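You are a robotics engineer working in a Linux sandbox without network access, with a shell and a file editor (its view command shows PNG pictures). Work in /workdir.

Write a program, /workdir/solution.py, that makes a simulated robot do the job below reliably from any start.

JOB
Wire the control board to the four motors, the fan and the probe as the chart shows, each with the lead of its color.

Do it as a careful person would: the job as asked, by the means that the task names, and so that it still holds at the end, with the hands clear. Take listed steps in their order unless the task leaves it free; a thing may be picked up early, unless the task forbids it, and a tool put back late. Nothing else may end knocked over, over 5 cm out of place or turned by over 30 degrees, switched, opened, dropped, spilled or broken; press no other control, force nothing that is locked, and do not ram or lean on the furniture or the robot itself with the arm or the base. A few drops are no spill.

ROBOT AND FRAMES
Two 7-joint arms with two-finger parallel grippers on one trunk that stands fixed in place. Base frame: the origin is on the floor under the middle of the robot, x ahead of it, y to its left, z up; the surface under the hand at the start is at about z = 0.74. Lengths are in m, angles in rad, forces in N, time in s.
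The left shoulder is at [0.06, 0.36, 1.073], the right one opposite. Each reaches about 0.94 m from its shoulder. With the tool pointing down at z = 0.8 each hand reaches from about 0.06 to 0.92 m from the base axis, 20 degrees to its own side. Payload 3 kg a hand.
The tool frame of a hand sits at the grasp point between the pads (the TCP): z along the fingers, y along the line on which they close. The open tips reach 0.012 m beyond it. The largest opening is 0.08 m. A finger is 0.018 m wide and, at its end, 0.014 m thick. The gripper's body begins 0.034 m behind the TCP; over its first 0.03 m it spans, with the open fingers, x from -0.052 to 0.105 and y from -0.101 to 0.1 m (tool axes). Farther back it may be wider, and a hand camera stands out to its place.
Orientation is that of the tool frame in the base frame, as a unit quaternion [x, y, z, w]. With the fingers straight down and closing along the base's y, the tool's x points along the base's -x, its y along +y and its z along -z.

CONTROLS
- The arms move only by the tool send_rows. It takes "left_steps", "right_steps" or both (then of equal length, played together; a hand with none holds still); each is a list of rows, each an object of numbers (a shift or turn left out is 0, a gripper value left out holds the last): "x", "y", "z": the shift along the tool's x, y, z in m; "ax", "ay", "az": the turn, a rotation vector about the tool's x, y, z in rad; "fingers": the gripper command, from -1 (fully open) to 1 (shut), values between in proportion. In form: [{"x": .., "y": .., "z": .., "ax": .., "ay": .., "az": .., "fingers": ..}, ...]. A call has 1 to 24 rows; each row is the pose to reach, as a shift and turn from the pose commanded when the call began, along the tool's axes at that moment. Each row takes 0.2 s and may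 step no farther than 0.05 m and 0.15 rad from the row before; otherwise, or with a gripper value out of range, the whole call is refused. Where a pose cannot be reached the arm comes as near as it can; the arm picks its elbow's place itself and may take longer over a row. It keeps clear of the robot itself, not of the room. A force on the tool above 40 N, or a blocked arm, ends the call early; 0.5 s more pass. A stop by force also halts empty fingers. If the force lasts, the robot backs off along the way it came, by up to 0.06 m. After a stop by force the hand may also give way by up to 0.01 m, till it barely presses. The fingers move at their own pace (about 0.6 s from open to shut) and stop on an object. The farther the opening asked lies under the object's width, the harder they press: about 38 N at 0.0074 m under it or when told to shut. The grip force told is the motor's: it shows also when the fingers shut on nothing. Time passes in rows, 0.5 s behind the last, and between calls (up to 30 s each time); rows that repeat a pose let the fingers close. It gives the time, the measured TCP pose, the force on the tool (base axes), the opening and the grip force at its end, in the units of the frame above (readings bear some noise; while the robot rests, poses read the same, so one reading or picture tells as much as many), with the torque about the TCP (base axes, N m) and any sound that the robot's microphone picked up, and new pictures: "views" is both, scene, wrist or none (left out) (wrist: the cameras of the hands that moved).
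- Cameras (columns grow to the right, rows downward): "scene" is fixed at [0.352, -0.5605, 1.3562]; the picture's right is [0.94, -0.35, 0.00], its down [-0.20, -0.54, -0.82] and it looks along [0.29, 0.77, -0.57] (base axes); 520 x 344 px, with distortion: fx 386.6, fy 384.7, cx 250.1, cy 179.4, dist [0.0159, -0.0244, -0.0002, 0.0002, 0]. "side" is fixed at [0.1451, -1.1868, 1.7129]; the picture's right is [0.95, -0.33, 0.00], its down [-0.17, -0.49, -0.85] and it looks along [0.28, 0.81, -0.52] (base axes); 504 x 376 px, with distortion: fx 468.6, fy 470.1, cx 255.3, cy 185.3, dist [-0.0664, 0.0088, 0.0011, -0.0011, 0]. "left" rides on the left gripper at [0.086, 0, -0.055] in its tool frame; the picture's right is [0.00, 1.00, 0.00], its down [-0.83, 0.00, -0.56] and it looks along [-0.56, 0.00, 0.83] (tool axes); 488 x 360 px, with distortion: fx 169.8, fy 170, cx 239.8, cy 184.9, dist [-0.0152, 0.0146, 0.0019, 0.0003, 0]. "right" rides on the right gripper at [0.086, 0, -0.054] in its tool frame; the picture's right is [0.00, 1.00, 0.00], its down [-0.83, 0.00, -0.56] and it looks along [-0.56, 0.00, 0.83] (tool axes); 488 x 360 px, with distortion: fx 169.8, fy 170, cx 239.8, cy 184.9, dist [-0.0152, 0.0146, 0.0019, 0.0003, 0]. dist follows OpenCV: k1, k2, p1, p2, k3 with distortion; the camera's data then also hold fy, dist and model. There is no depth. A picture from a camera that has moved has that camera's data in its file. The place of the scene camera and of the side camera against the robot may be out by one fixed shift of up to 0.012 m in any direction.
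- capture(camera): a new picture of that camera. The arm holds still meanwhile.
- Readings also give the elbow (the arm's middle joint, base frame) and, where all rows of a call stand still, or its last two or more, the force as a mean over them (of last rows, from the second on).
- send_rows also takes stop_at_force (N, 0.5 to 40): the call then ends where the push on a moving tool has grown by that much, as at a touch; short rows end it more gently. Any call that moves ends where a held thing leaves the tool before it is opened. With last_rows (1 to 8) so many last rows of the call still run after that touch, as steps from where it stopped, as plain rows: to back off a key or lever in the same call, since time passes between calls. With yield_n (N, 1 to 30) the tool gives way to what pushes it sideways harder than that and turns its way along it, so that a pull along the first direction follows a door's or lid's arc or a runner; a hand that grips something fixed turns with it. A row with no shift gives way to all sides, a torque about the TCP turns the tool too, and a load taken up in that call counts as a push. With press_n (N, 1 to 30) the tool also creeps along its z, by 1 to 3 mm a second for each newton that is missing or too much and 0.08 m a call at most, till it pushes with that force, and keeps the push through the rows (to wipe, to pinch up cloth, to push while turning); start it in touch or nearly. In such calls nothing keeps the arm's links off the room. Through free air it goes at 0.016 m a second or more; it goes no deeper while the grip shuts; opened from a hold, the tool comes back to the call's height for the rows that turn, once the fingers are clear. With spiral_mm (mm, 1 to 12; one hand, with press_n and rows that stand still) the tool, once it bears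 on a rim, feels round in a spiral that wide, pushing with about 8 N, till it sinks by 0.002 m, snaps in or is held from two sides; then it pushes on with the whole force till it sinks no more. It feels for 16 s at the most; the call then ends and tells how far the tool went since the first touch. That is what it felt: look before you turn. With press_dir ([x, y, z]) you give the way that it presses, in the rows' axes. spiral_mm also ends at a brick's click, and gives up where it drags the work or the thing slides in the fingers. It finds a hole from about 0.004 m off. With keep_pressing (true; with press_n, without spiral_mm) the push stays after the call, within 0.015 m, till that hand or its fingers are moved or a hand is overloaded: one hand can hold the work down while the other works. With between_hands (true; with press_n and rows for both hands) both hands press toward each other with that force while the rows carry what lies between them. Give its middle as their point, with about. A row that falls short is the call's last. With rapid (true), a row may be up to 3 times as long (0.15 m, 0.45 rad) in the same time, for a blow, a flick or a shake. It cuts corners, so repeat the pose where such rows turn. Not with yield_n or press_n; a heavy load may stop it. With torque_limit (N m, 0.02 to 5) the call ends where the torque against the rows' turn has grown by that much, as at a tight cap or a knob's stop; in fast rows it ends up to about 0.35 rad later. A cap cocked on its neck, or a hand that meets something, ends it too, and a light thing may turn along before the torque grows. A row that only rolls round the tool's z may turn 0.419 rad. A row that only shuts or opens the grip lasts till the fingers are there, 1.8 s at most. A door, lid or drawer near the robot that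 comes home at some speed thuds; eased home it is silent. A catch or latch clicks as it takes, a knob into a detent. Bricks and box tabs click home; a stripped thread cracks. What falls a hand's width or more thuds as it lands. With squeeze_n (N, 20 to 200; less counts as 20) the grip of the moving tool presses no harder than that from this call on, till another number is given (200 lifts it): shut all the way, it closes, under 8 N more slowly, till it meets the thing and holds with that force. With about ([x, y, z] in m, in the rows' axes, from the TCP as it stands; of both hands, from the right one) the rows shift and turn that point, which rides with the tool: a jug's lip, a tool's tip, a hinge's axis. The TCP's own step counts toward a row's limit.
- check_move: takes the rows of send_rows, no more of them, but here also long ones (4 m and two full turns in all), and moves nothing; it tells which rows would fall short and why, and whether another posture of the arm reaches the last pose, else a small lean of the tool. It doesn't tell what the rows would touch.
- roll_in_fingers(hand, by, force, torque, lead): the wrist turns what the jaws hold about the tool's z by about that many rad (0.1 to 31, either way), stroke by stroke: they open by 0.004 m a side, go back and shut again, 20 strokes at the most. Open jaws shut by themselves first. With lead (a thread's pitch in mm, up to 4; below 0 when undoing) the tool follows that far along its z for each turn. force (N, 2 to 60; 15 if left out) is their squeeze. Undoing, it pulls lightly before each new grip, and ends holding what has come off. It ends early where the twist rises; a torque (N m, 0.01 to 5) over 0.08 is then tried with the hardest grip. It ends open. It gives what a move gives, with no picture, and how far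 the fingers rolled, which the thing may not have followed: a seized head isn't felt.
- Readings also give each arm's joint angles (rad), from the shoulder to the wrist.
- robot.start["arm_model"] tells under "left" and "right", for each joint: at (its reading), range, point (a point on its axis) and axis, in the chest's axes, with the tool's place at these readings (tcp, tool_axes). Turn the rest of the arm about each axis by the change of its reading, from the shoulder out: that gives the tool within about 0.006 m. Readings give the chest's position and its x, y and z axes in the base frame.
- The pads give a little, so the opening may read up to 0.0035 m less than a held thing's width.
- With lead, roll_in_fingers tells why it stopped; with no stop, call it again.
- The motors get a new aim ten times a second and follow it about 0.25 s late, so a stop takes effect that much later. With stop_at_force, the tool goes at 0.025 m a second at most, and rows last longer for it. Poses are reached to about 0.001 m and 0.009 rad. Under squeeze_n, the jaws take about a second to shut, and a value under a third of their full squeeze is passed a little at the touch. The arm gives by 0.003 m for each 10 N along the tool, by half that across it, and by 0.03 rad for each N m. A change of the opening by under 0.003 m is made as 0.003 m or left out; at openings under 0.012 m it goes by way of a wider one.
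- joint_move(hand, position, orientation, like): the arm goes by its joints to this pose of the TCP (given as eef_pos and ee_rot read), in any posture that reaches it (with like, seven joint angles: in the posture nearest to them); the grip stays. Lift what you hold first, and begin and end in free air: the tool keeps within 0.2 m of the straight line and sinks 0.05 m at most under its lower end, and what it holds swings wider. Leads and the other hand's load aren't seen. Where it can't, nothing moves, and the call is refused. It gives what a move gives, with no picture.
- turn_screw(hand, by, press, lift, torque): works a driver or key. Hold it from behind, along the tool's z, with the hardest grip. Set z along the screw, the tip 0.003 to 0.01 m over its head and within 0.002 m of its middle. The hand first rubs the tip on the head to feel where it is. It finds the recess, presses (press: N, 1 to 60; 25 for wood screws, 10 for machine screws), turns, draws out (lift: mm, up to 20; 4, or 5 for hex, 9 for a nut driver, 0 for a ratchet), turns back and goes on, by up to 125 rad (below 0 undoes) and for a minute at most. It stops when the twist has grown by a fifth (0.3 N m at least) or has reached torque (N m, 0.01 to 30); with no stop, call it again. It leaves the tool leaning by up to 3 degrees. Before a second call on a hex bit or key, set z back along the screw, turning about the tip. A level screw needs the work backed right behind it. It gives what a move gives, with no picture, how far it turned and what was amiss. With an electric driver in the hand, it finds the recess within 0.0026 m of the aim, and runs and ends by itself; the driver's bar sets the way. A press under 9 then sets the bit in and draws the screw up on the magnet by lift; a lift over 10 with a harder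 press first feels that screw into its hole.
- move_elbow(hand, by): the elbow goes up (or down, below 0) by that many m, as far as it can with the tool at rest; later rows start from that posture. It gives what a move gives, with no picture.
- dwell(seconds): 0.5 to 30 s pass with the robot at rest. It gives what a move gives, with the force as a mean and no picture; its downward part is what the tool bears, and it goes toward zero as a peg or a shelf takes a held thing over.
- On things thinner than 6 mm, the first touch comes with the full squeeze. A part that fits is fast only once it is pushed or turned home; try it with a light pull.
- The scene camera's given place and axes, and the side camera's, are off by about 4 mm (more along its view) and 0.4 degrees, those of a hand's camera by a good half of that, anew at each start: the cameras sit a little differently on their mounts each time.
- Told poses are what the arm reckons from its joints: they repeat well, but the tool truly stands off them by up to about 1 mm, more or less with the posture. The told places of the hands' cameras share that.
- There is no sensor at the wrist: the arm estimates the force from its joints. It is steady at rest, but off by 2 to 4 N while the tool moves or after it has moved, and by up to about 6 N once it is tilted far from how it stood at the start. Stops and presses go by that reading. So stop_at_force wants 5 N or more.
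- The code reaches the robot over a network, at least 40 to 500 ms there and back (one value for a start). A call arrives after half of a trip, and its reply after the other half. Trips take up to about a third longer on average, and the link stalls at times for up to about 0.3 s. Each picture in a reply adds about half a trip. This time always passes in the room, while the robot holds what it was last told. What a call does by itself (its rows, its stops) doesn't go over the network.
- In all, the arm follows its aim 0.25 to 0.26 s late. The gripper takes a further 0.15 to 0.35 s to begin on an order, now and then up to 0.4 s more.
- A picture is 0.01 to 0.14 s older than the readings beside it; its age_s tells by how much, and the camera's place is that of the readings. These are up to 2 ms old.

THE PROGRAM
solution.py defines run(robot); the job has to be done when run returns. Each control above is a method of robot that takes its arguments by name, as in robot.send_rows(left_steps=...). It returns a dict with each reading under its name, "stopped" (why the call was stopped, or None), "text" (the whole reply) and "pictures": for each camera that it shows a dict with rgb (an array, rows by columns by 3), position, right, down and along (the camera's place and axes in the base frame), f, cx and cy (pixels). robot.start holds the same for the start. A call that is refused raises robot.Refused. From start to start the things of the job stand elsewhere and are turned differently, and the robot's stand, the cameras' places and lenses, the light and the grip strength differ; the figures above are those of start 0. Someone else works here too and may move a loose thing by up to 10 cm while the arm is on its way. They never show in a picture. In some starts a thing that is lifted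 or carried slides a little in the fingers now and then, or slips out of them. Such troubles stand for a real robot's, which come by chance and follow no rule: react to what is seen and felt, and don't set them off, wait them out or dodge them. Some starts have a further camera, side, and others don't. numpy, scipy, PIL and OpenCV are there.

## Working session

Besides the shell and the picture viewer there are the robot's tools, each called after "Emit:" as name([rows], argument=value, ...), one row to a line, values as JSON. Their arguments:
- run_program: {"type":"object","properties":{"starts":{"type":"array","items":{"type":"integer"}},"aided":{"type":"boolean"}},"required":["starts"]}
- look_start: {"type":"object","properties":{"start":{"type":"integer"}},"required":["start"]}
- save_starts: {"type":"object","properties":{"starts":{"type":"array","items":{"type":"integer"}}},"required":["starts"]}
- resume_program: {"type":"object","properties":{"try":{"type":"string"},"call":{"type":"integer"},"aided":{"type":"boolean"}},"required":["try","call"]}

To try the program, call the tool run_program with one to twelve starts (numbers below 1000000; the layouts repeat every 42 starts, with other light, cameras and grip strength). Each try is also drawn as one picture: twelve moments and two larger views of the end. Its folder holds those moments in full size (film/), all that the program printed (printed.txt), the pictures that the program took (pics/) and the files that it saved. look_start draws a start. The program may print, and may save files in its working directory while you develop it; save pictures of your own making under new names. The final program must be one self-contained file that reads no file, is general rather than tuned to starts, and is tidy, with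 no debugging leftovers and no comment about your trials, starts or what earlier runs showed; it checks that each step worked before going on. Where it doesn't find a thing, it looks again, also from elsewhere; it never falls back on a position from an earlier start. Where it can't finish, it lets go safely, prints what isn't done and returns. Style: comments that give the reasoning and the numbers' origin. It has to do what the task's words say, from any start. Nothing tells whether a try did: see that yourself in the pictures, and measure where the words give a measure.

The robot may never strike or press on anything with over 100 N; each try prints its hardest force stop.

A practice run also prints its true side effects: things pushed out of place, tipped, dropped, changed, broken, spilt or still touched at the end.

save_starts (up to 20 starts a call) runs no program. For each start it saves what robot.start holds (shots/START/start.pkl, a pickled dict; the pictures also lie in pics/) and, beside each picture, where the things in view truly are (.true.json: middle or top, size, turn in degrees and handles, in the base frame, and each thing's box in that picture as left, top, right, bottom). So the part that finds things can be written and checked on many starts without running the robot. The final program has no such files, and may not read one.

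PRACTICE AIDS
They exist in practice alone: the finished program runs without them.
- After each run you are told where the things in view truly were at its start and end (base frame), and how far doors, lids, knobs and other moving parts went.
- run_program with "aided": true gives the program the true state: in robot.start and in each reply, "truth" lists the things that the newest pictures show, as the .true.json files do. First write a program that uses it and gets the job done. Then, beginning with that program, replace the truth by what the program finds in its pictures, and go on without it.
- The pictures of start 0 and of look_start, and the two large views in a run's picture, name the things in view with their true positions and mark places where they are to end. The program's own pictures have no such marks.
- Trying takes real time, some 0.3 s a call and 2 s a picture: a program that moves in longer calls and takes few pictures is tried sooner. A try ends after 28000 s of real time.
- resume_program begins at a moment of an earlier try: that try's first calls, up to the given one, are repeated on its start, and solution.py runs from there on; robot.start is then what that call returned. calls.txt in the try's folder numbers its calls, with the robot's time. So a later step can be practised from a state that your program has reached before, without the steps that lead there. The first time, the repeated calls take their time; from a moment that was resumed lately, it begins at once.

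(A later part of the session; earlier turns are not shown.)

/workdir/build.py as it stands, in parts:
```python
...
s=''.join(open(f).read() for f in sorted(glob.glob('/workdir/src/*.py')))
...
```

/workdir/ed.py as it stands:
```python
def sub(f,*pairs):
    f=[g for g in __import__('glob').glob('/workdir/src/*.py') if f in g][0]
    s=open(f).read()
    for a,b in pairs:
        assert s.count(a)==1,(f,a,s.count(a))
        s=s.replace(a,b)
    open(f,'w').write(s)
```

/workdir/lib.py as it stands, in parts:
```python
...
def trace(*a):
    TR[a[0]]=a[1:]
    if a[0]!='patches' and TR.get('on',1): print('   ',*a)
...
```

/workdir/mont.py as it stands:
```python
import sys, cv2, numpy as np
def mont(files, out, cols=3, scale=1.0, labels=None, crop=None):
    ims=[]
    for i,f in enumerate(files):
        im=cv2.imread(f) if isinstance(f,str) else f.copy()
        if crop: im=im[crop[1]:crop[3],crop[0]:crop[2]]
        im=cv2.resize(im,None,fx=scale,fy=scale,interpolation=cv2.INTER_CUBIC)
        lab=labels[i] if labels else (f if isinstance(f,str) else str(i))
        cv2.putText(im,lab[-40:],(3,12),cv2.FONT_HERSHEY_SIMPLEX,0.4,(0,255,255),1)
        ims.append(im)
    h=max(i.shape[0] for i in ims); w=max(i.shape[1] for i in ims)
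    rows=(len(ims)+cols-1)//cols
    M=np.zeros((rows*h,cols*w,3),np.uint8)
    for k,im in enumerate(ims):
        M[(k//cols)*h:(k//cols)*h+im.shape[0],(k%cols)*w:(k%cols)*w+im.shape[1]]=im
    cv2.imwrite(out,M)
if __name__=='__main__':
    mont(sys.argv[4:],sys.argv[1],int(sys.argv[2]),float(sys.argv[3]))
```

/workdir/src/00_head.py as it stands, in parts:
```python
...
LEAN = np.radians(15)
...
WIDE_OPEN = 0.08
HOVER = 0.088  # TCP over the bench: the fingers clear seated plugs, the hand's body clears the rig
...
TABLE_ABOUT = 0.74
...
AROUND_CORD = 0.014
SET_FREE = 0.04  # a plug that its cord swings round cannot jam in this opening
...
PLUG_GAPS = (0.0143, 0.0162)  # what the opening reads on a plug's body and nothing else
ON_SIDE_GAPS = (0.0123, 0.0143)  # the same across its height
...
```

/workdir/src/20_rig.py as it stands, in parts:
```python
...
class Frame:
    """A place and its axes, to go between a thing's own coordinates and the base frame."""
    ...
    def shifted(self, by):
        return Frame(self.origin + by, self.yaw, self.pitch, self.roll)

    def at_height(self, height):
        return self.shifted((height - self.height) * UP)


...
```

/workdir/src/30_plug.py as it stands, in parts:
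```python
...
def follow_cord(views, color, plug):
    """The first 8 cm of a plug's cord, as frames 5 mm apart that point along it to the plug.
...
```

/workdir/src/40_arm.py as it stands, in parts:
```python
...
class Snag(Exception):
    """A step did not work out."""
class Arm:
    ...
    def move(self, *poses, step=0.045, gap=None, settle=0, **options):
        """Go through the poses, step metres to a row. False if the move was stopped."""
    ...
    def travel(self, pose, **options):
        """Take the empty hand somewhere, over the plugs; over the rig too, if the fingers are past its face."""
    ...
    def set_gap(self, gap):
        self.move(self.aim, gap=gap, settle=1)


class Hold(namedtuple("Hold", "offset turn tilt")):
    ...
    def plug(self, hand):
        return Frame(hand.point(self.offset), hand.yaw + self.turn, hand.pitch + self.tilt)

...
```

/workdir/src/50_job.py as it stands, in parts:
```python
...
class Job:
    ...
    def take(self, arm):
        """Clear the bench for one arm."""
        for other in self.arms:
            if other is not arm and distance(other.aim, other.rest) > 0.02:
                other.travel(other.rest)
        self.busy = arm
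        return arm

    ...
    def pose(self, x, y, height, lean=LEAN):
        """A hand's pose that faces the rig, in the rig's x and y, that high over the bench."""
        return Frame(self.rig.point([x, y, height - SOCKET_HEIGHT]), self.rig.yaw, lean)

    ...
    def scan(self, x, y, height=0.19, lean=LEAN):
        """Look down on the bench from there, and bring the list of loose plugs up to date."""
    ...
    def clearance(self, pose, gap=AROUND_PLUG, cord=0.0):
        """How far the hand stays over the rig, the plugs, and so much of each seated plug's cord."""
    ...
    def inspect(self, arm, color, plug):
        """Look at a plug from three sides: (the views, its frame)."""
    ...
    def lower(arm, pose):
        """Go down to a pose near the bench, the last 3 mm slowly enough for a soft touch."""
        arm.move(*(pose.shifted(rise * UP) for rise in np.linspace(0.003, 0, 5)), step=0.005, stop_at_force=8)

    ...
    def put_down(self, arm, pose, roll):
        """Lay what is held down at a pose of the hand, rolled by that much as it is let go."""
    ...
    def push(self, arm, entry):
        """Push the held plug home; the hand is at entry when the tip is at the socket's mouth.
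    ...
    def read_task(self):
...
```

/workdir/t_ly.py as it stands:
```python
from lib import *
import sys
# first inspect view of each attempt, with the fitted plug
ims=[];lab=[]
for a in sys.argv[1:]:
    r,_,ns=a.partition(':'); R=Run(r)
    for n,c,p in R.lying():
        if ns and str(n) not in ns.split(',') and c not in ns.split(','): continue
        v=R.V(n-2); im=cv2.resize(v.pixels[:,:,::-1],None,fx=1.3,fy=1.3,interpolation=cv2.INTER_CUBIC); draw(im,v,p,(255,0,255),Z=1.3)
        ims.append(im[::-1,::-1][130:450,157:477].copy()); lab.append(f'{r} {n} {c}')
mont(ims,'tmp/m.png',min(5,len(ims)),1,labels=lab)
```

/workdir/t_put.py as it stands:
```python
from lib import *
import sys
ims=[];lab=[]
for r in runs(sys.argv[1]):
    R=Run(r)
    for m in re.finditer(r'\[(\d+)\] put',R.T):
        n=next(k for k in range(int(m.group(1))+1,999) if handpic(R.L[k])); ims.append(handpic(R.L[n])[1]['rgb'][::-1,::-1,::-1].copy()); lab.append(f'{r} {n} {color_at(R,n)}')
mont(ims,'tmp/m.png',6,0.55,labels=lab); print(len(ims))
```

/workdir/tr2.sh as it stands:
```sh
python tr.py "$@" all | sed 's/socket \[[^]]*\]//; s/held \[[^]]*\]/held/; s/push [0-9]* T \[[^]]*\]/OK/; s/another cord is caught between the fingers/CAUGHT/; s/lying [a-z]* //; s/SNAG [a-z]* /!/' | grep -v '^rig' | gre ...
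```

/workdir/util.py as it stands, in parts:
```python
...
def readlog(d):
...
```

View /workdir/tmp/m.png

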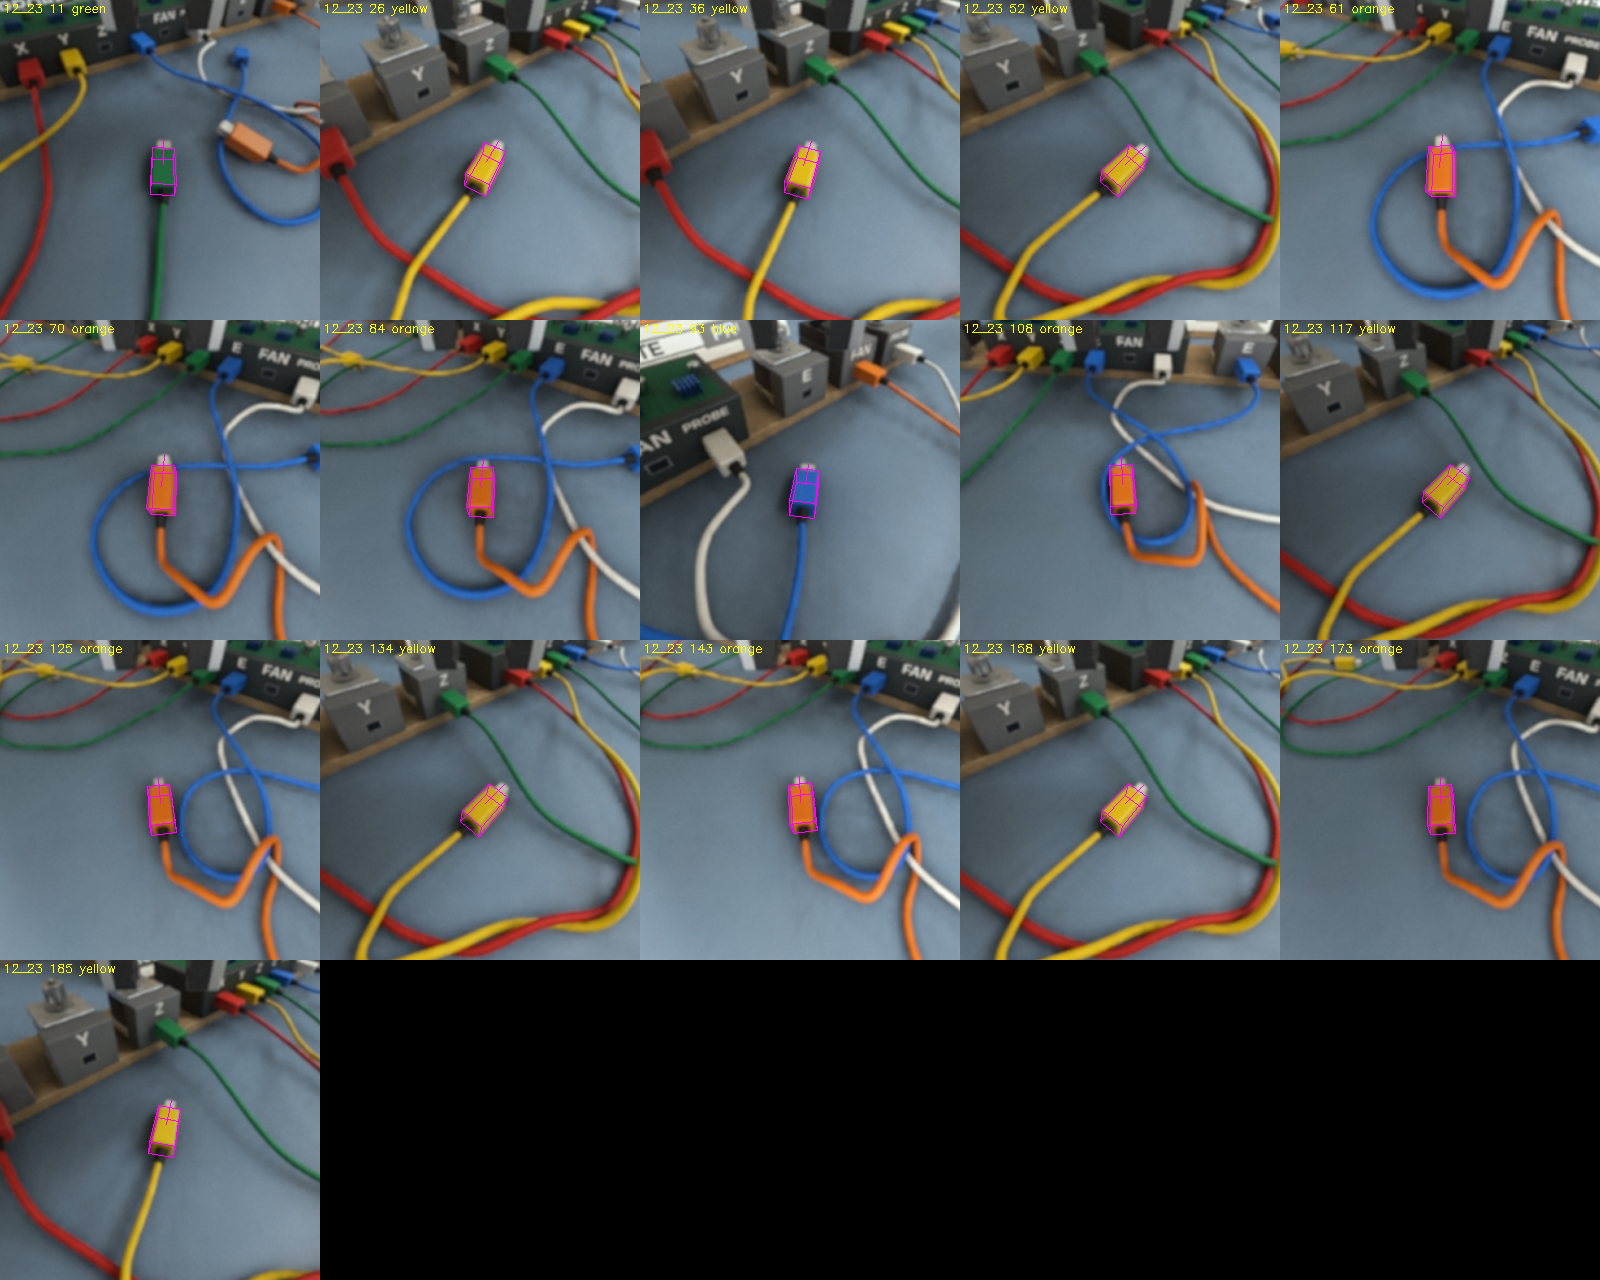

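```bash
cd /workdir && grep -E "^\[(109|110|111)\]" runs/012_start23/trace.txt | cut -c1-220; python - <<'EOF'
from ed import sub
sub('job',
('''        self.on_side = set()  # the sockets whose plug was felt to lie on its side
        self.rolls = Counter()  # by socket: how often its plug was rolled over
''',''),
("def grips(self, views, color, plug, cord_roll):","def grips(self, views, color, plug):"),
('''            height = max(spot.origin[2] + 0.008, TABLE_ABOUT + 0.0125 + 0.015 * abs(cord_roll))
            origin = np.r_[spot.origin[:2], height]
''','''            origin = spot.at_height(max(spot.height + 0.008, 0.0125)).origin  # the tips just clear the bench
'''),
("LEAN / 2, cord_roll * np.cos(about))","LEAN / 2)"),
("def pick(self, arm, color, plug, y, cord_roll):","def pick(self, arm, color, plug, y):"),
("self.grips(views, color, plug, cord_roll)","self.grips(views, color, plug)"),
('''        if grip.on_body and ON_SIDE_GAPS[0] < arm.gap < ON_SIDE_GAPS[1] and not cord_roll:
            self.on_side.add(y)
            raise Snag("the plug lies on its side")
''',''),
('''        # Its cord would swing the plug back if it were turned far from how it lay.
        yaws = sorted(np.arange(-2.4, 2.5, 0.3), key=lambda yaw: abs(yaw - np.clip(seen.plug.yaw, -0.6, 0.6)))
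''','''        # Its cord would swing the plug back if it were turned far from how it lay.
        goal, pull, facing = y, 1, np.clip(seen.plug.yaw, -0.6, 0.6)
        if ON_SIDE_GAPS[0] < arm.gap < ON_SIDE_GAPS[1]:
            # A cord that has curled up holds its plug on its side till it is drawn out again.
            goal, pull, facing = far_end[1] + side * 0.3, 12, side * 0.9
        yaws = sorted(np.arange(-2.4, 2.5, 0.3), key=lambda yaw: abs(yaw - facing))
'''),
("np.hypot(spot[0] + 0.14, spot[1] - y)","pull * np.hypot(spot[0] + 0.14, spot[1] - goal)"),
('''    def put_down(self, arm, pose, roll):
        """Lay what is held down at a pose of the hand, rolled by that much as it is let go."""
''','''    def put_down(self, arm, pose):
        """Lay what is held down at a pose of the hand, or as near to it as its cord allows."""
'''),
('''        # The hand's body reaches 0.1 m to each side, so a rolled hand has to stay higher.
        self.lower(arm, Frame(np.r_[arm.aim.origin[:2], pose.origin[2] + 0.04 * abs(roll)], arm.aim.yaw, pose.pitch, roll))
''','''        self.lower(arm, arm.aim.at_height(pose.height))
'''),
('''        roll = 0.0
        if y in self.on_side:
            # Such a plug tips over at 41 degrees. Its cord is pinched with the hand rolled one way
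            # and let go rolled the other way; which way undoes the twist is found by trying.
            self.on_side.remove(y)
            self.rolls[y] += 1
            roll = 0.65 * (-1) ** self.rolls[y]
        hold, fit = self.pick(arm, seen.color, seen.plug, y, -roll / 2)
''','''        hold, fit = self.pick(arm, seen.color, seen.plug, y)
'''),
("elif fit or not self.spent[y]:","elif fit or arm.gap < PLUG_GAPS[0]:"),
("partner, hold, y), roll)","partner, hold, y))"))
EOF
python build.py resume 10_23 352
```

```text
[111] gap 0.0
[111] Trying again: the fingers shut on nothing.
1361 lines
```

Emit:
resume_program(try="010_start23", call=352)

```text
start 23: the program ran to its end; ended at 1552 s after 203 calls; force stops 0; side effects: none; picture: runs/013_start23/film.png
truly, at the start (base frame, m): red lead middle [0.528, 0.329, 0.743]; red plug middle [0.656, 0.305, 0.747], turned -87.0 degrees; red plug middle [0.653, 0.365, 0.747], turned -87.0 degrees; yellow lead middle [0.632, 0.546, 0.743]; yellow plug middle [0.759, 0.516, 0.747], turned -90.0 degrees; yellow plug middle [0.759, 0.576, 0.747], turned -90.0 degrees; green lead middle [0.579, 0.127, 0.743]; green plug middle [0.712, 0.133, 0.747], turned -65.0 degrees; green plug middle [0.687, 0.187, 0.747], turned -65.0 degrees; blue lead middle [0.596, 0.02, 0.744]; blue plug middle [0.723, 0.052, 0.747], turned -93.0 degrees; blue plug middle [0.72, -0.008, 0.747], turned -93.0 degrees; orange lead middle [0.505, -0.099, 0.743]; orange plug middle [0.635, -0.092, 0.747], turned -100.0 degrees; orange plug middle [0.624, -0.151, 0.747], turned -100.0 degrees; white lead middle [0.488, 0.032, 0.743]
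truly, at the end (base frame, m): red lead middle [0.634, 0.327, 0.753]; red plug middle [0.749, 0.22, 0.77], turned -90.0 degrees; red plug middle [0.749, 0.445, 0.77], turned -90.0 degrees; yellow lead middle [0.639, 0.3, 0.766]; yellow plug middle [0.749, 0.375, 0.77], turned 90.0 degrees; yellow plug middle [0.749, 0.184, 0.77], turned -90.0 degrees; green lead middle [0.626, 0.24, 0.753]; green plug middle [0.749, 0.148, 0.77], turned -90.0 degrees; green plug middle [0.749, 0.305, 0.77], turned -90.0 degrees; blue lead middle [0.651, 0.051, 0.757]; blue plug middle [0.749, -0.045, 0.77], turned -90.0 degrees; blue plug middle [0.749, 0.112, 0.77], turned -89.0 degrees; orange lead middle [0.605, -0.019, 0.753]; orange plug middle [0.562, 0.131, 0.748], turned 166.0 degrees; orange plug middle [0.749, -0.115, 0.77], turned -90.0 degrees; white lead middle [0.652, -0.033, 0.756]
```

```bash
cd /workdir && W=330 bash tr2.sh 13_23 | sed 's/| push 30 T \[[^]]*\]//g'; grep -m1 rig runs/010_start23/trace.txt >> runs/013_start23/trace.txt; python t_ly.py 13_23:yellow,orange
```

```text
== runs/013_start23
yellow 0.24 left | 26:[-72 242 -21] [-65 -3 4] 0.8 0.79 | grip T 0.5 | gap 0.0131 | put [-142 347 -12] 80.21 0.68
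yellow 0.24 left | 43:[-127 346 -18] [73 -20 0] 0.54 0.95 | 49:held [0.7 4.3] 0.81  0.85 | OK 
orange -0.054 left | 59:[-155 -33 -17] [28 15 -9] 0.83 0.76 | gap 0.0131 | put [-181 17 -12] 51.57 1.0
blue -0.17 left | 73:[-55 -124 -21] [-54 -9 0] 0.74 0.83 | grip T 0.59 | 79:held [-0.1 3.3] 0.91  0.79 | push 30 F [3.5 -0.3 0.3] | push 30 F [3.5 -0.3 0.2] | 85:held [-0.2 0.3 1.4] [0.1 4.] 1.0 socket [0. -0.8 0.8] 0.83 | push 30 F [3.9 0.4 0.1] | push 30 F [3.9 0.4 -0.1] | put [-84 -177 -12] -34.38 0.3 | 96:!the plug does not 
orange -0.054 left | 101:[-170 -14 -22] [55 0 -3] 0.84 0.84 | gap 0.0131 | put [-182 17 -12] 51.57 0.83
orange -0.054 left | 130:[-165 -13 -22] [54 0 -3] 0.84 0.81 | gap 0.0131 | put [-182 17 -12] 51.57 0.8
orange -0.054 left | 144:[-176 -3 -21] [55 1 -2] 0.81 0.82 | gap 0.0131 | put [-202 27 -12] 51.57 0.88
orange -0.054 left | 158:[-198 -5 -22] [65 -1 -6] 0.84 0.88 | gap 0.0131 | put [-142 -2 -12] 51.57 0.84
orange -0.054 left | 172:[-141 -2 -21] [36 2 -5] 0.82 0.88 | gap 0.0133 | put [-182 17 -12] 51.57 0.79
orange -0.054 left | 186:[-175 2 -21] [55 0 -2] 0.82 0.81 | gap 0.0131 | put [-201 27 -12] 51.57 0.89
RESULT 11 12 1552.0 | Not done: the orange lead is not in -0.054.
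```

View /workdir/tmp/m.png

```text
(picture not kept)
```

```bash
cd /workdir; python - <<'EOF'
from ed import sub
sub('job',
("goal, pull, facing = y, 1, np.clip","goal, pull, facing = (-0.14, y), 1, np.clip"),
("goal, pull, facing = far_end[1] + side * 0.3, 12, side * 0.9","goal, pull, facing = (-0.2, far_end[1] + side * 0.38), 100, side * 1.5"),
("pull * np.hypot(spot[0] + 0.14, spot[1] - goal)","pull * np.linalg.norm(spot[:2] - goal)"))
EOF
python build.py resume 10_23 352
```

```text
1361 lines
```

Emit:
resume_program(try="010_start23", call=352)

```text
start 23: the program ran to its end; ended at 1797 s after 272 calls; force stops 0; side effects: none; picture: runs/014_start23/film.png
truly, at the start (base frame, m): red lead middle [0.528, 0.329, 0.743]; red plug middle [0.656, 0.305, 0.747], turned -87.0 degrees; red plug middle [0.653, 0.365, 0.747], turned -87.0 degrees; yellow lead middle [0.632, 0.546, 0.743]; yellow plug middle [0.759, 0.516, 0.747], turned -90.0 degrees; yellow plug middle [0.759, 0.576, 0.747], turned -90.0 degrees; green lead middle [0.579, 0.127, 0.743]; green plug middle [0.712, 0.133, 0.747], turned -65.0 degrees; green plug middle [0.687, 0.187, 0.747], turned -65.0 degrees; blue lead middle [0.596, 0.02, 0.744]; blue plug middle [0.723, 0.052, 0.747], turned -93.0 degrees; blue plug middle [0.72, -0.008, 0.747], turned -93.0 degrees; orange lead middle [0.505, -0.099, 0.743]; orange plug middle [0.635, -0.092, 0.747], turned -100.0 degrees; orange plug middle [0.624, -0.151, 0.747], turned -100.0 degrees; white lead middle [0.488, 0.032, 0.743]
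truly, at the end (base frame, m): red lead middle [0.632, 0.339, 0.753]; red plug middle [0.749, 0.22, 0.77], turned -90.0 degrees; red plug middle [0.749, 0.445, 0.77], turned -90.0 degrees; yellow lead middle [0.62, 0.329, 0.76]; yellow plug middle [0.573, 0.514, 0.748], turned -71.0 degrees; yellow plug middle [0.749, 0.184, 0.77], turned -90.0 degrees; green lead middle [0.626, 0.238, 0.753]; green plug middle [0.749, 0.148, 0.77], turned -90.0 degrees; green plug middle [0.749, 0.305, 0.77], turned -89.0 degrees; blue lead middle [0.654, 0.047, 0.754]; blue plug middle [0.749, -0.045, 0.77], turned -90.0 degrees; blue plug middle [0.749, 0.112, 0.77], turned -89.0 degrees; orange lead middle [0.639, 0.045, 0.758]; orange plug middle [0.581, 0.223, 0.75], turned 94.0 degrees; orange plug middle [0.749, -0.114, 0.77], turned -91.0 degrees; white lead middle [0.665, -0.024, 0.755]
```

```bash
cd /workdir && W=230 bash tr2.sh 14_23 | sed 's/| push 30 T \[[^]]*\]//g'; grep -m1 rig runs/010_start23/trace.txt >> runs/014_start23/trace.txt; python t_put.py 14
```

```text
== runs/014_start23
green 0.018 left | 11:[-140 28 -23] [-29 -2 3] 0.97 0.93 | 17:held [-2.2 1.9] 0.94  0.56 | OK 
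yellow 0.24 left | 27:[-72 242 -21] [-65 -4 5] 0.8 0.8 | grip T 0.35 | gap 0.0131 | put [-198 416 -12] 100.27 3.53
yellow 0.24 left | 46:[-159 385 -21] [118 -2 -8] 0.94 0.96 | gap 0.0131 | put [-200 416 -12] 85.94 2.55
yellow 0.24 left | 64:[-175 375 -21] [125 -1 -8] 0.9 0.82 | grip T 0.25 | gap 0.0131 | put [-200 416 -12] 71.62 2.75
orange -0.054 left | 83:[-155 -33 -17] [27 16 -10] 0.82 0.79 | gap 0.0131 | put [-199 126 -12] 85.94 3.11
orange -0.054 left | 112:[-155 57 -20] [71 -1 -17] 0.82 0.88 | gap 0.013 | put [-200 136 -12] 85.94 2.8
orange -0.054 left | 128:[-180 76 -18] [83 -10 -7] 0.75 0.86 | gap 0.0131 | put [-200 136 -12] 85.94 2.74
orange -0.054 right | 145:[-182 75 -20] [89 -12 -6] 0.78 0.9 | gap 0.0131 | put [-200 136 -12] 85.94 2.76 | 150:right [-0.6 2. 3.1] [-0.6, 1.0, 4.1] 0.0131 []
yellow 0.24 left | 160:[-187 381 -22] [116 -1 -8] 0.95 0.94 | gap 0.0131 | put [-200 416 -12] 85.94 2.9
orange -0.054 right | 176:[-179 80 -20] [91 -13 -8] 0.76 0.9 | gap 0.0131 | put [-199 136 -12] 85.94 2.83 | 181:right [1.4 0.3 4.] [2.6, -1.8, 4.2] 0.0131 [] | 182:right [1.6 -0.2 3.8] [2.3, 1.7, -2.1] 0.0401 [] | 183:right [-2.5 
yellow 0.24 left | 191:[-184 379 -21] [114 -1 -7] 0.95 0.92 | gap 0.0131 | put [-200 416 -12] 85.94 2.85
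orange -0.054 right | 207:[-180 88 -20] [88 -13 -8] 0.76 0.84 | gap 0.0131 | put [-200 136 -12] 85.94 2.91 | 212:right [2. 0.6 4.3] [2.3, 0.4, 3.8] 0.0131 [] | 213:right [1.7 -0.3 2.9] [-0.3, 1.2, -2.0] 0.0401 [] | 214:right [-1.8
yellow 0.24 left | 223:[-184 379 -22] [114 -1 -7] 0.95 0.93 | gap 0.0131 | put [-200 416 -12] 85.94 2.84
orange -0.054 right | 239:[-178 86 -20] [89 -14 -8] 0.76 0.89 | gap 0.0131 | put [-199 136 -12] 85.94 2.93 | 244:right [2.4 0.8 4.7] [1.3, -1.3, 3.9] 0.0131 [] | 246:right [-2.7 0.3 -4.3] [2.1, 1.4, -1.3] 0.0401 [] | 250:right [-2
yellow 0.24 left | 254:[-184 379 -21] [114 -1 -8] 0.93 0.95 | gap 0.0131 | put [-200 416 -12] 85.94 2.84
RESULT 10 16 1797.0 | Not done: the yellow lead is not in 0.245. | Not done: the orange lead is not in -0.054.
14
```

View /workdir/tmp/m.png

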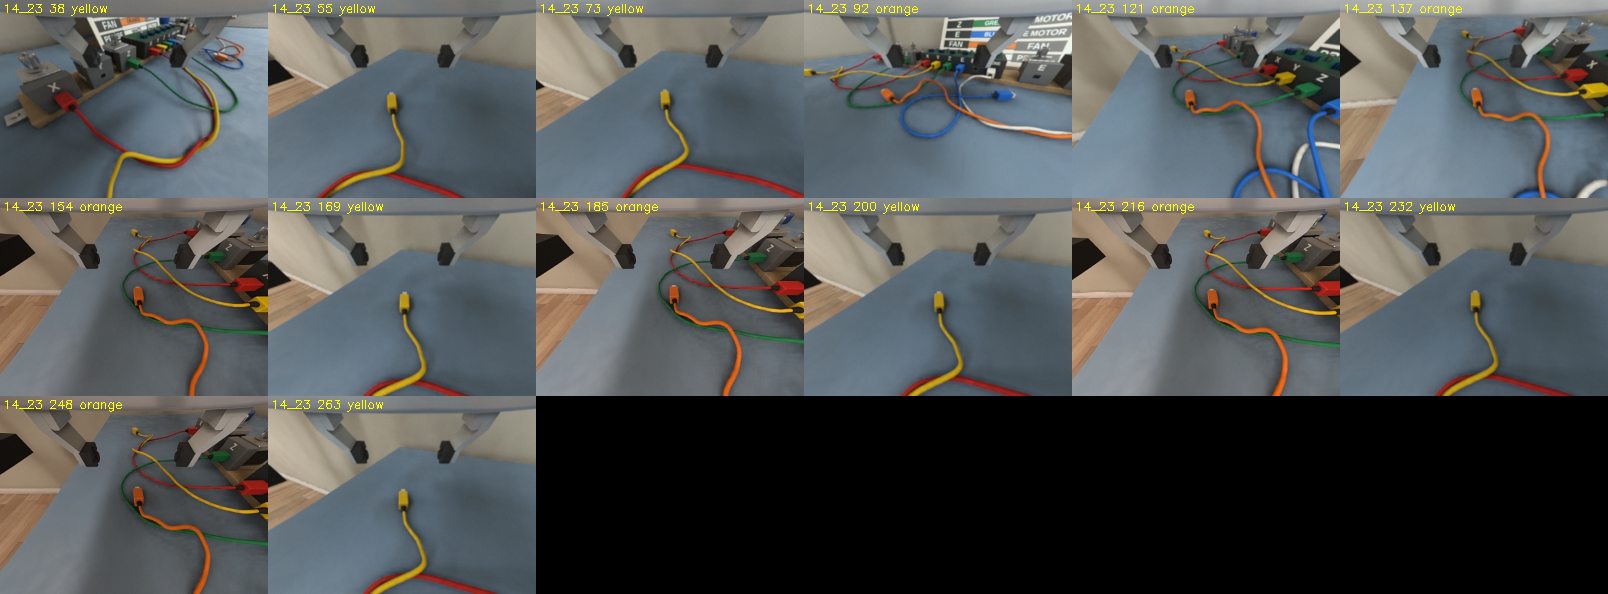

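```bash
cd /workdir; cat runs/0{08,09,10,11}_*/trace.txt | grep -o -E "(stopped in row|heard|[\"'][a-z]+ hand)[^\"']*" | sed 's/[0-9.]\+/N/g; s/left\|right/H/g' | cut -c1-150 | sort | uniq -c | sort -rn | head; python - <<'EOF'
import os; os.chdir('/workdir')
from lib import *
L=readlog('runs/012_start23')
for n,o in L.items():
    if 'stops so far' in o['text']: print(n,o['text'][-420:],o['left_eef_pos'],o['left_force'],o['left_ft_torque']); break
EOF
```

```text
    648 stopped in row N (H hand): the force on the tool changed by as much as was asked; the commanded pose now lies on the row
    334 heard: snap
      8 stopped in row N (H hand): the force on the tool passed its limit at N N (the readings are from after the stop); the commanded pose is now the measure
      4 heard: thud
      3 'H hand out of reach, approached as far as the arm can: row N (row N: joint N, N at its end (N is at the shoulder); short by N m and N rad)
      2 stopped in row N (H hand): the arm was blocked (forearm on something outside); the commanded pose is now the measured one
      2 "H hand out of reach, approached as far as the arm can: row N (row N: the arm would meet the robot
      1 heard: pop
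0  0.4, -2.2]
right_ft_torque: [-0.13, -0.13, -0.1]
right_finger_gap: 0.0799
right_finger_force: 0.0
right_joint angles: [0.166, 0.0, -0.375, 2.349, 0.115, 0.541, -0.3]
right_elbow: [0.1398, -0.3769, 1.3891]
right joints allow a turn about the tool's z of: [2.269, -3.316]
chest position: [-0.0001, 0.0001, 1.0728]
chest axes: [[1.0, 0.0, 0.0], [0.0, 1.0, -0.0002], [0.0, 0.0002, 1.0]]
stops so far: 1, the hardest at 40 N [0.6004, 0.4694, 1.0008] [-2.3, 2.0, -0.2] [-0.07, -0.13, -0.03]
```

```bash
cd /workdir && cat > hack.py <<'EOF'

def _exp(self):
    self.read_task()
    for color, y in (('yellow', 0.24), ('orange', -0.03)):
        for way in (1, -1):
            self.scan(-0.17, y)
            seen = next(s for s in self.loose if s.color == color)
            arm = self.take(self.arms[0])
            trace("CONNECT", color, y, arm.name)
            views, plug = self.inspect(arm, color, seen.plug)
            spots = follow_cord(views, color, plug)
            spot = spots[min(len(spots) - 1, 8 if color == 'yellow' else 3)]
            pose = Frame(spot.at_height(max(spot.height + 0.008, 0.017)).origin, spot.yaw, LEAN / 2, -0.3 * way)
            trace("spot", len(spots), spot.height, self.clearance(pose))
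            arm.travel(pose.at_height(HOVER), gap=AROUND_CORD)
            self.lower(arm, pose); arm.set_gap(0.0); trace("gap", arm.gap)
            for roll, h in ((0.3, 0.03), (0.7, 0.058), (1.0, 0.082)):
                p = Frame(pose.origin, pose.yaw, -0.25, roll * way).at_height(h)
                trace("clear", self.clearance(p, 0.003))
                if self.clearance(p, 0.003) < 0: break
                arm.move(p, step=0.005, stop_at_force=8, views="both")
            arm.set_gap(SET_FREE)
            arm.move(Frame(pose.origin, pose.yaw, LEAN).at_height(0.1), stop_at_force=8)
            arm.move(arm.aim, gap=WIDE_OPEN, settle=1, views="both")
Job.run = _exp
EOF
python build.py resume 10_23 352 hack
```

```text
1386 lines
```

Emit:
resume_program(try="010_start23", call=352)

```text
start 23: the program ran to its end; ended at 1134 s after 57 calls; force stops 0; side effects: none; picture: runs/015_start23/film.png
truly, at the start (base frame, m): red lead middle [0.528, 0.329, 0.743]; red plug middle [0.656, 0.305, 0.747], turned -87.0 degrees; red plug middle [0.653, 0.365, 0.747], turned -87.0 degrees; yellow lead middle [0.632, 0.546, 0.743]; yellow plug middle [0.759, 0.516, 0.747], turned -90.0 degrees; yellow plug middle [0.759, 0.576, 0.747], turned -90.0 degrees; green lead middle [0.579, 0.127, 0.743]; green plug middle [0.712, 0.133, 0.747], turned -65.0 degrees; green plug middle [0.687, 0.187, 0.747], turned -65.0 degrees; blue lead middle [0.596, 0.02, 0.744]; blue plug middle [0.723, 0.052, 0.747], turned -93.0 degrees; blue plug middle [0.72, -0.008, 0.747], turned -93.0 degrees; orange lead middle [0.505, -0.099, 0.743]; orange plug middle [0.635, -0.092, 0.747], turned -100.0 degrees; orange plug middle [0.624, -0.151, 0.747], turned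 -100.0 degrees; white lead middle [0.488, 0.032, 0.743]
truly, at the end (base frame, m): red lead middle [0.633, 0.327, 0.75]; red plug middle [0.749, 0.22, 0.77], turned -90.0 degrees; red plug middle [0.749, 0.445, 0.769], turned -90.0 degrees; yellow lead middle [0.639, 0.327, 0.76]; yellow plug middle [0.699, 0.378, 0.748], turned 129.0 degrees; yellow plug middle [0.749, 0.184, 0.77], turned -90.0 degrees; green lead middle [0.579, 0.288, 0.748]; green plug middle [0.621, 0.156, 0.747], turned -122.0 degrees; green plug middle [0.749, 0.305, 0.77], turned -90.0 degrees; blue lead middle [0.624, 0.084, 0.753]; blue plug middle [0.701, 0.004, 0.748], turned -139.0 degrees; blue plug middle [0.749, 0.112, 0.77], turned -89.0 degrees; orange lead middle [0.606, -0.053, 0.757]; orange plug middle [0.622, -0.02, 0.756], turned -45.0 degrees; orange plug middle [0.749, -0.115, 0.77], turned -90.0 degrees; white lead middle [0.651, -0.035, 0.755]
```

```bash
cd /workdir && grep -v -E "scan|tuck" runs/015_start23/trace.txt | cut -c1-110 | paste -s | cut -c1-2200; grep -m1 rig runs/010_start23/trace.txt >> runs/015_start23/trace.txt; python - <<'EOF'
from lib import *
L=readlog('runs/015_start23')
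ns=[n for n,o in L.items() if n and 'scene' in o['pictures']]
mont([L[n]['pictures']['left']['rgb'][::-1,::-1,::-1].copy() for n in ns],'tmp/m.png',4,1.1,labels=list(map(str,ns)),crop=(100,40,400,260))
EOF
```

```text
[7] CONNECT yellow 0.24 left	[10] lying yellow [-73.  242.1 -21.4] [-65.1  -4.3   3.3] 0.8 0.73	[10] spot 12 0.0159 -0.0476	[13] gap 0.0	[13] clear 0.0224	[14] clear 0.11	[15] clear 0.13	[21] CONNECT yellow 0.24 left	[24] lying yellow [-74.2 240.9 -21.1] [-63.7  -5.6   4.7] 0.8 0.81	[24] spot 12 0.0168 0.0441	[27] gap 0.0027	[27] clear -0.0348	[31] CONNECT orange -0.03 left	[34] lying orange [-155.1  -33.3  -17.1] [29.5 14.3 -7.9] 0.83 0.9	[34] spot 9 0.0137 0.0493	[37] gap 0.0018	[37] clear 0.0321	[38] clear 0.0595	[39] clear 0.0843	[45] CONNECT orange -0.03 left	[48] lying orange [-164.1  -55.8  -19.6] [ 21.    3.3 -17.6] 0.76 0.84	[48] spot 3 0.0144 0.0442	[51] gap 0.0023	[51] clear 0.0435	[52] clear 0.0845	[53] clear 0.13	[54]      left [ 0.   0.1 -9.8] [-1.7, -2.6, -1.6] 0.0022 ['left hand out of reach, approached as far as the a	[55]      left [ 0.   0.1 -9.8] [-2.1, -2.1, -0.5] 0.0401 []	[56]      left [ 2.2 -1.8 -3.5] [-0.8, 0.3, 0.8] 0.0401 []
```

View /workdir/tmp/m.png

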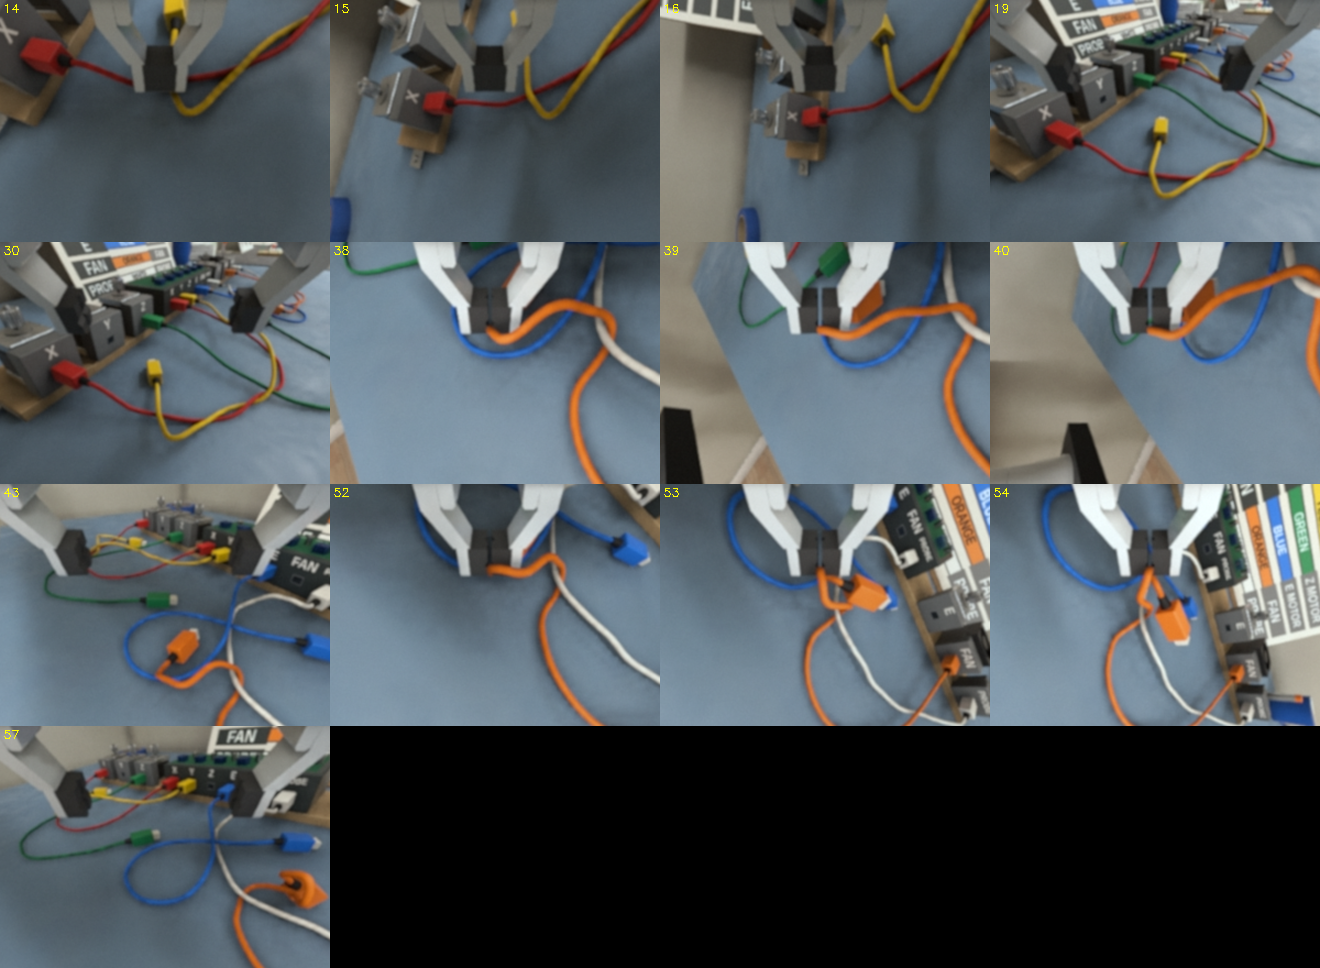

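```bash
cd /workdir; python - <<'EOF'
from ed import sub
sub('job',
("goal, pull, facing = (-0.14, y), 1, np.clip","goal, pull, facing = y, 1, np.clip"),
("goal, pull, facing = (-0.2, far_end[1] + side * 0.38), 100, side * 1.5","goal, pull, facing = far_end[1] + side * 0.28, 12, -np.copysign(1.0, seen.plug.yaw)"),
("# A cord that has curled up holds its plug on its side till it is drawn out again.","# A bent cord holds this plug on its side; drawn out and turned, it may let it tip over."),
("pull * np.linalg.norm(spot[:2] - goal)","pull * np.hypot(spot[0] + 0.14, spot[1] - goal)"),
('''    def line_up(''','''    def feel_in(self, arm):
        """Feel round for the opening with a plug that has missed it, and push it home."""
        way = self.rig.ahead @ arm.aim.axes @ arm.TOOL
        arm.move(arm.aim, settle=3, press_n=28, spiral_mm=4, press_dir=way.tolist())
        snapped = "heard: snap" in arm.reply["text"]
        arm.aim = arm.pose
        trace("push", 28, snapped, arm.force)
        return snapped

    def line_up('''),
('''        for _ in range(2):
            entry = self.line_up(arm, color, hold, y)''','''        for again in (False, True):
            entry = self.line_up(arm, color, hold, y)'''),
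("            if self.push(arm, entry):","            if self.feel_in(arm) if again else self.push(arm, entry):"))
EOF
cat > hack.py <<'EOF'

_lu = Job.line_up
def _l(self, arm, color, hold, y): return _lu(self, arm, color, hold, y).shifted([0, 0.001, 0.003] if color == 'green' else [0, -0.003, 0])
Job.line_up = _l
_rt0 = Job.read_task
def _r(self):
    _rt0(self); self.tries[0.245] = self.tries[-0.054] = 9; self.tries[0.018] = self.tries[-0.175] = 6
Job.read_task = _r
_tm = trace_move
def trace_move(arm, goal):
    _tm(arm, goal)
    if arm.pose.origin[0] > 0.72 and arm.pose.height < 0.06: print('   at', arm.pose.origin * 1000, goal.origin * 1000, arm.force, arm.reply['text'].split('chest axes')[1].split('\n', 1)[-1][:400])
EOF
python build.py resume 10_23 352 hack
```

```text
1382 lines
```

Emit:
resume_program(try="010_start23", call=352)

```text
start 23: the program ran to its end; ended at 1123 s after 50 calls; force stops 0; side effects: none; picture: runs/016_start23/film.png
truly, at the start (base frame, m): red lead middle [0.528, 0.329, 0.743]; red plug middle [0.656, 0.305, 0.747], turned -87.0 degrees; red plug middle [0.653, 0.365, 0.747], turned -87.0 degrees; yellow lead middle [0.632, 0.546, 0.743]; yellow plug middle [0.759, 0.516, 0.747], turned -90.0 degrees; yellow plug middle [0.759, 0.576, 0.747], turned -90.0 degrees; green lead middle [0.579, 0.127, 0.743]; green plug middle [0.712, 0.133, 0.747], turned -65.0 degrees; green plug middle [0.687, 0.187, 0.747], turned -65.0 degrees; blue lead middle [0.596, 0.02, 0.744]; blue plug middle [0.723, 0.052, 0.747], turned -93.0 degrees; blue plug middle [0.72, -0.008, 0.747], turned -93.0 degrees; orange lead middle [0.505, -0.099, 0.743]; orange plug middle [0.635, -0.092, 0.747], turned -100.0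 degrees; orange plug middle [0.624, -0.151, 0.747], turned -100.0 degrees; white lead middle [0.488, 0.032, 0.743]
truly, at the end (base frame, m): red lead middle [0.634, 0.326, 0.751]; red plug middle [0.749, 0.22, 0.77], turned -90.0 degrees; red plug middle [0.749, 0.445, 0.77], turned -90.0 degrees; yellow lead middle [0.641, 0.328, 0.76]; yellow plug middle [0.687, 0.369, 0.748], turned 112.0 degrees; yellow plug middle [0.749, 0.184, 0.77], turned -90.0 degrees; green lead middle [0.627, 0.244, 0.754]; green plug middle [0.749, 0.148, 0.771], turned -90.0 degrees; green plug middle [0.749, 0.305, 0.77], turned -90.0 degrees; blue lead middle [0.651, 0.044, 0.759]; blue plug middle [0.749, -0.045, 0.77], turned -90.0 degrees; blue plug middle [0.749, 0.112, 0.77], turned -89.0 degrees; orange lead middle [0.604, -0.036, 0.753]; orange plug middle [0.616, 0.072, 0.748], turned 96.0 degrees; orange plug middle [0.749, -0.115, 0.77], turned -90.0 degrees; white lead middle [0.652, -0.036, 0.756]
```

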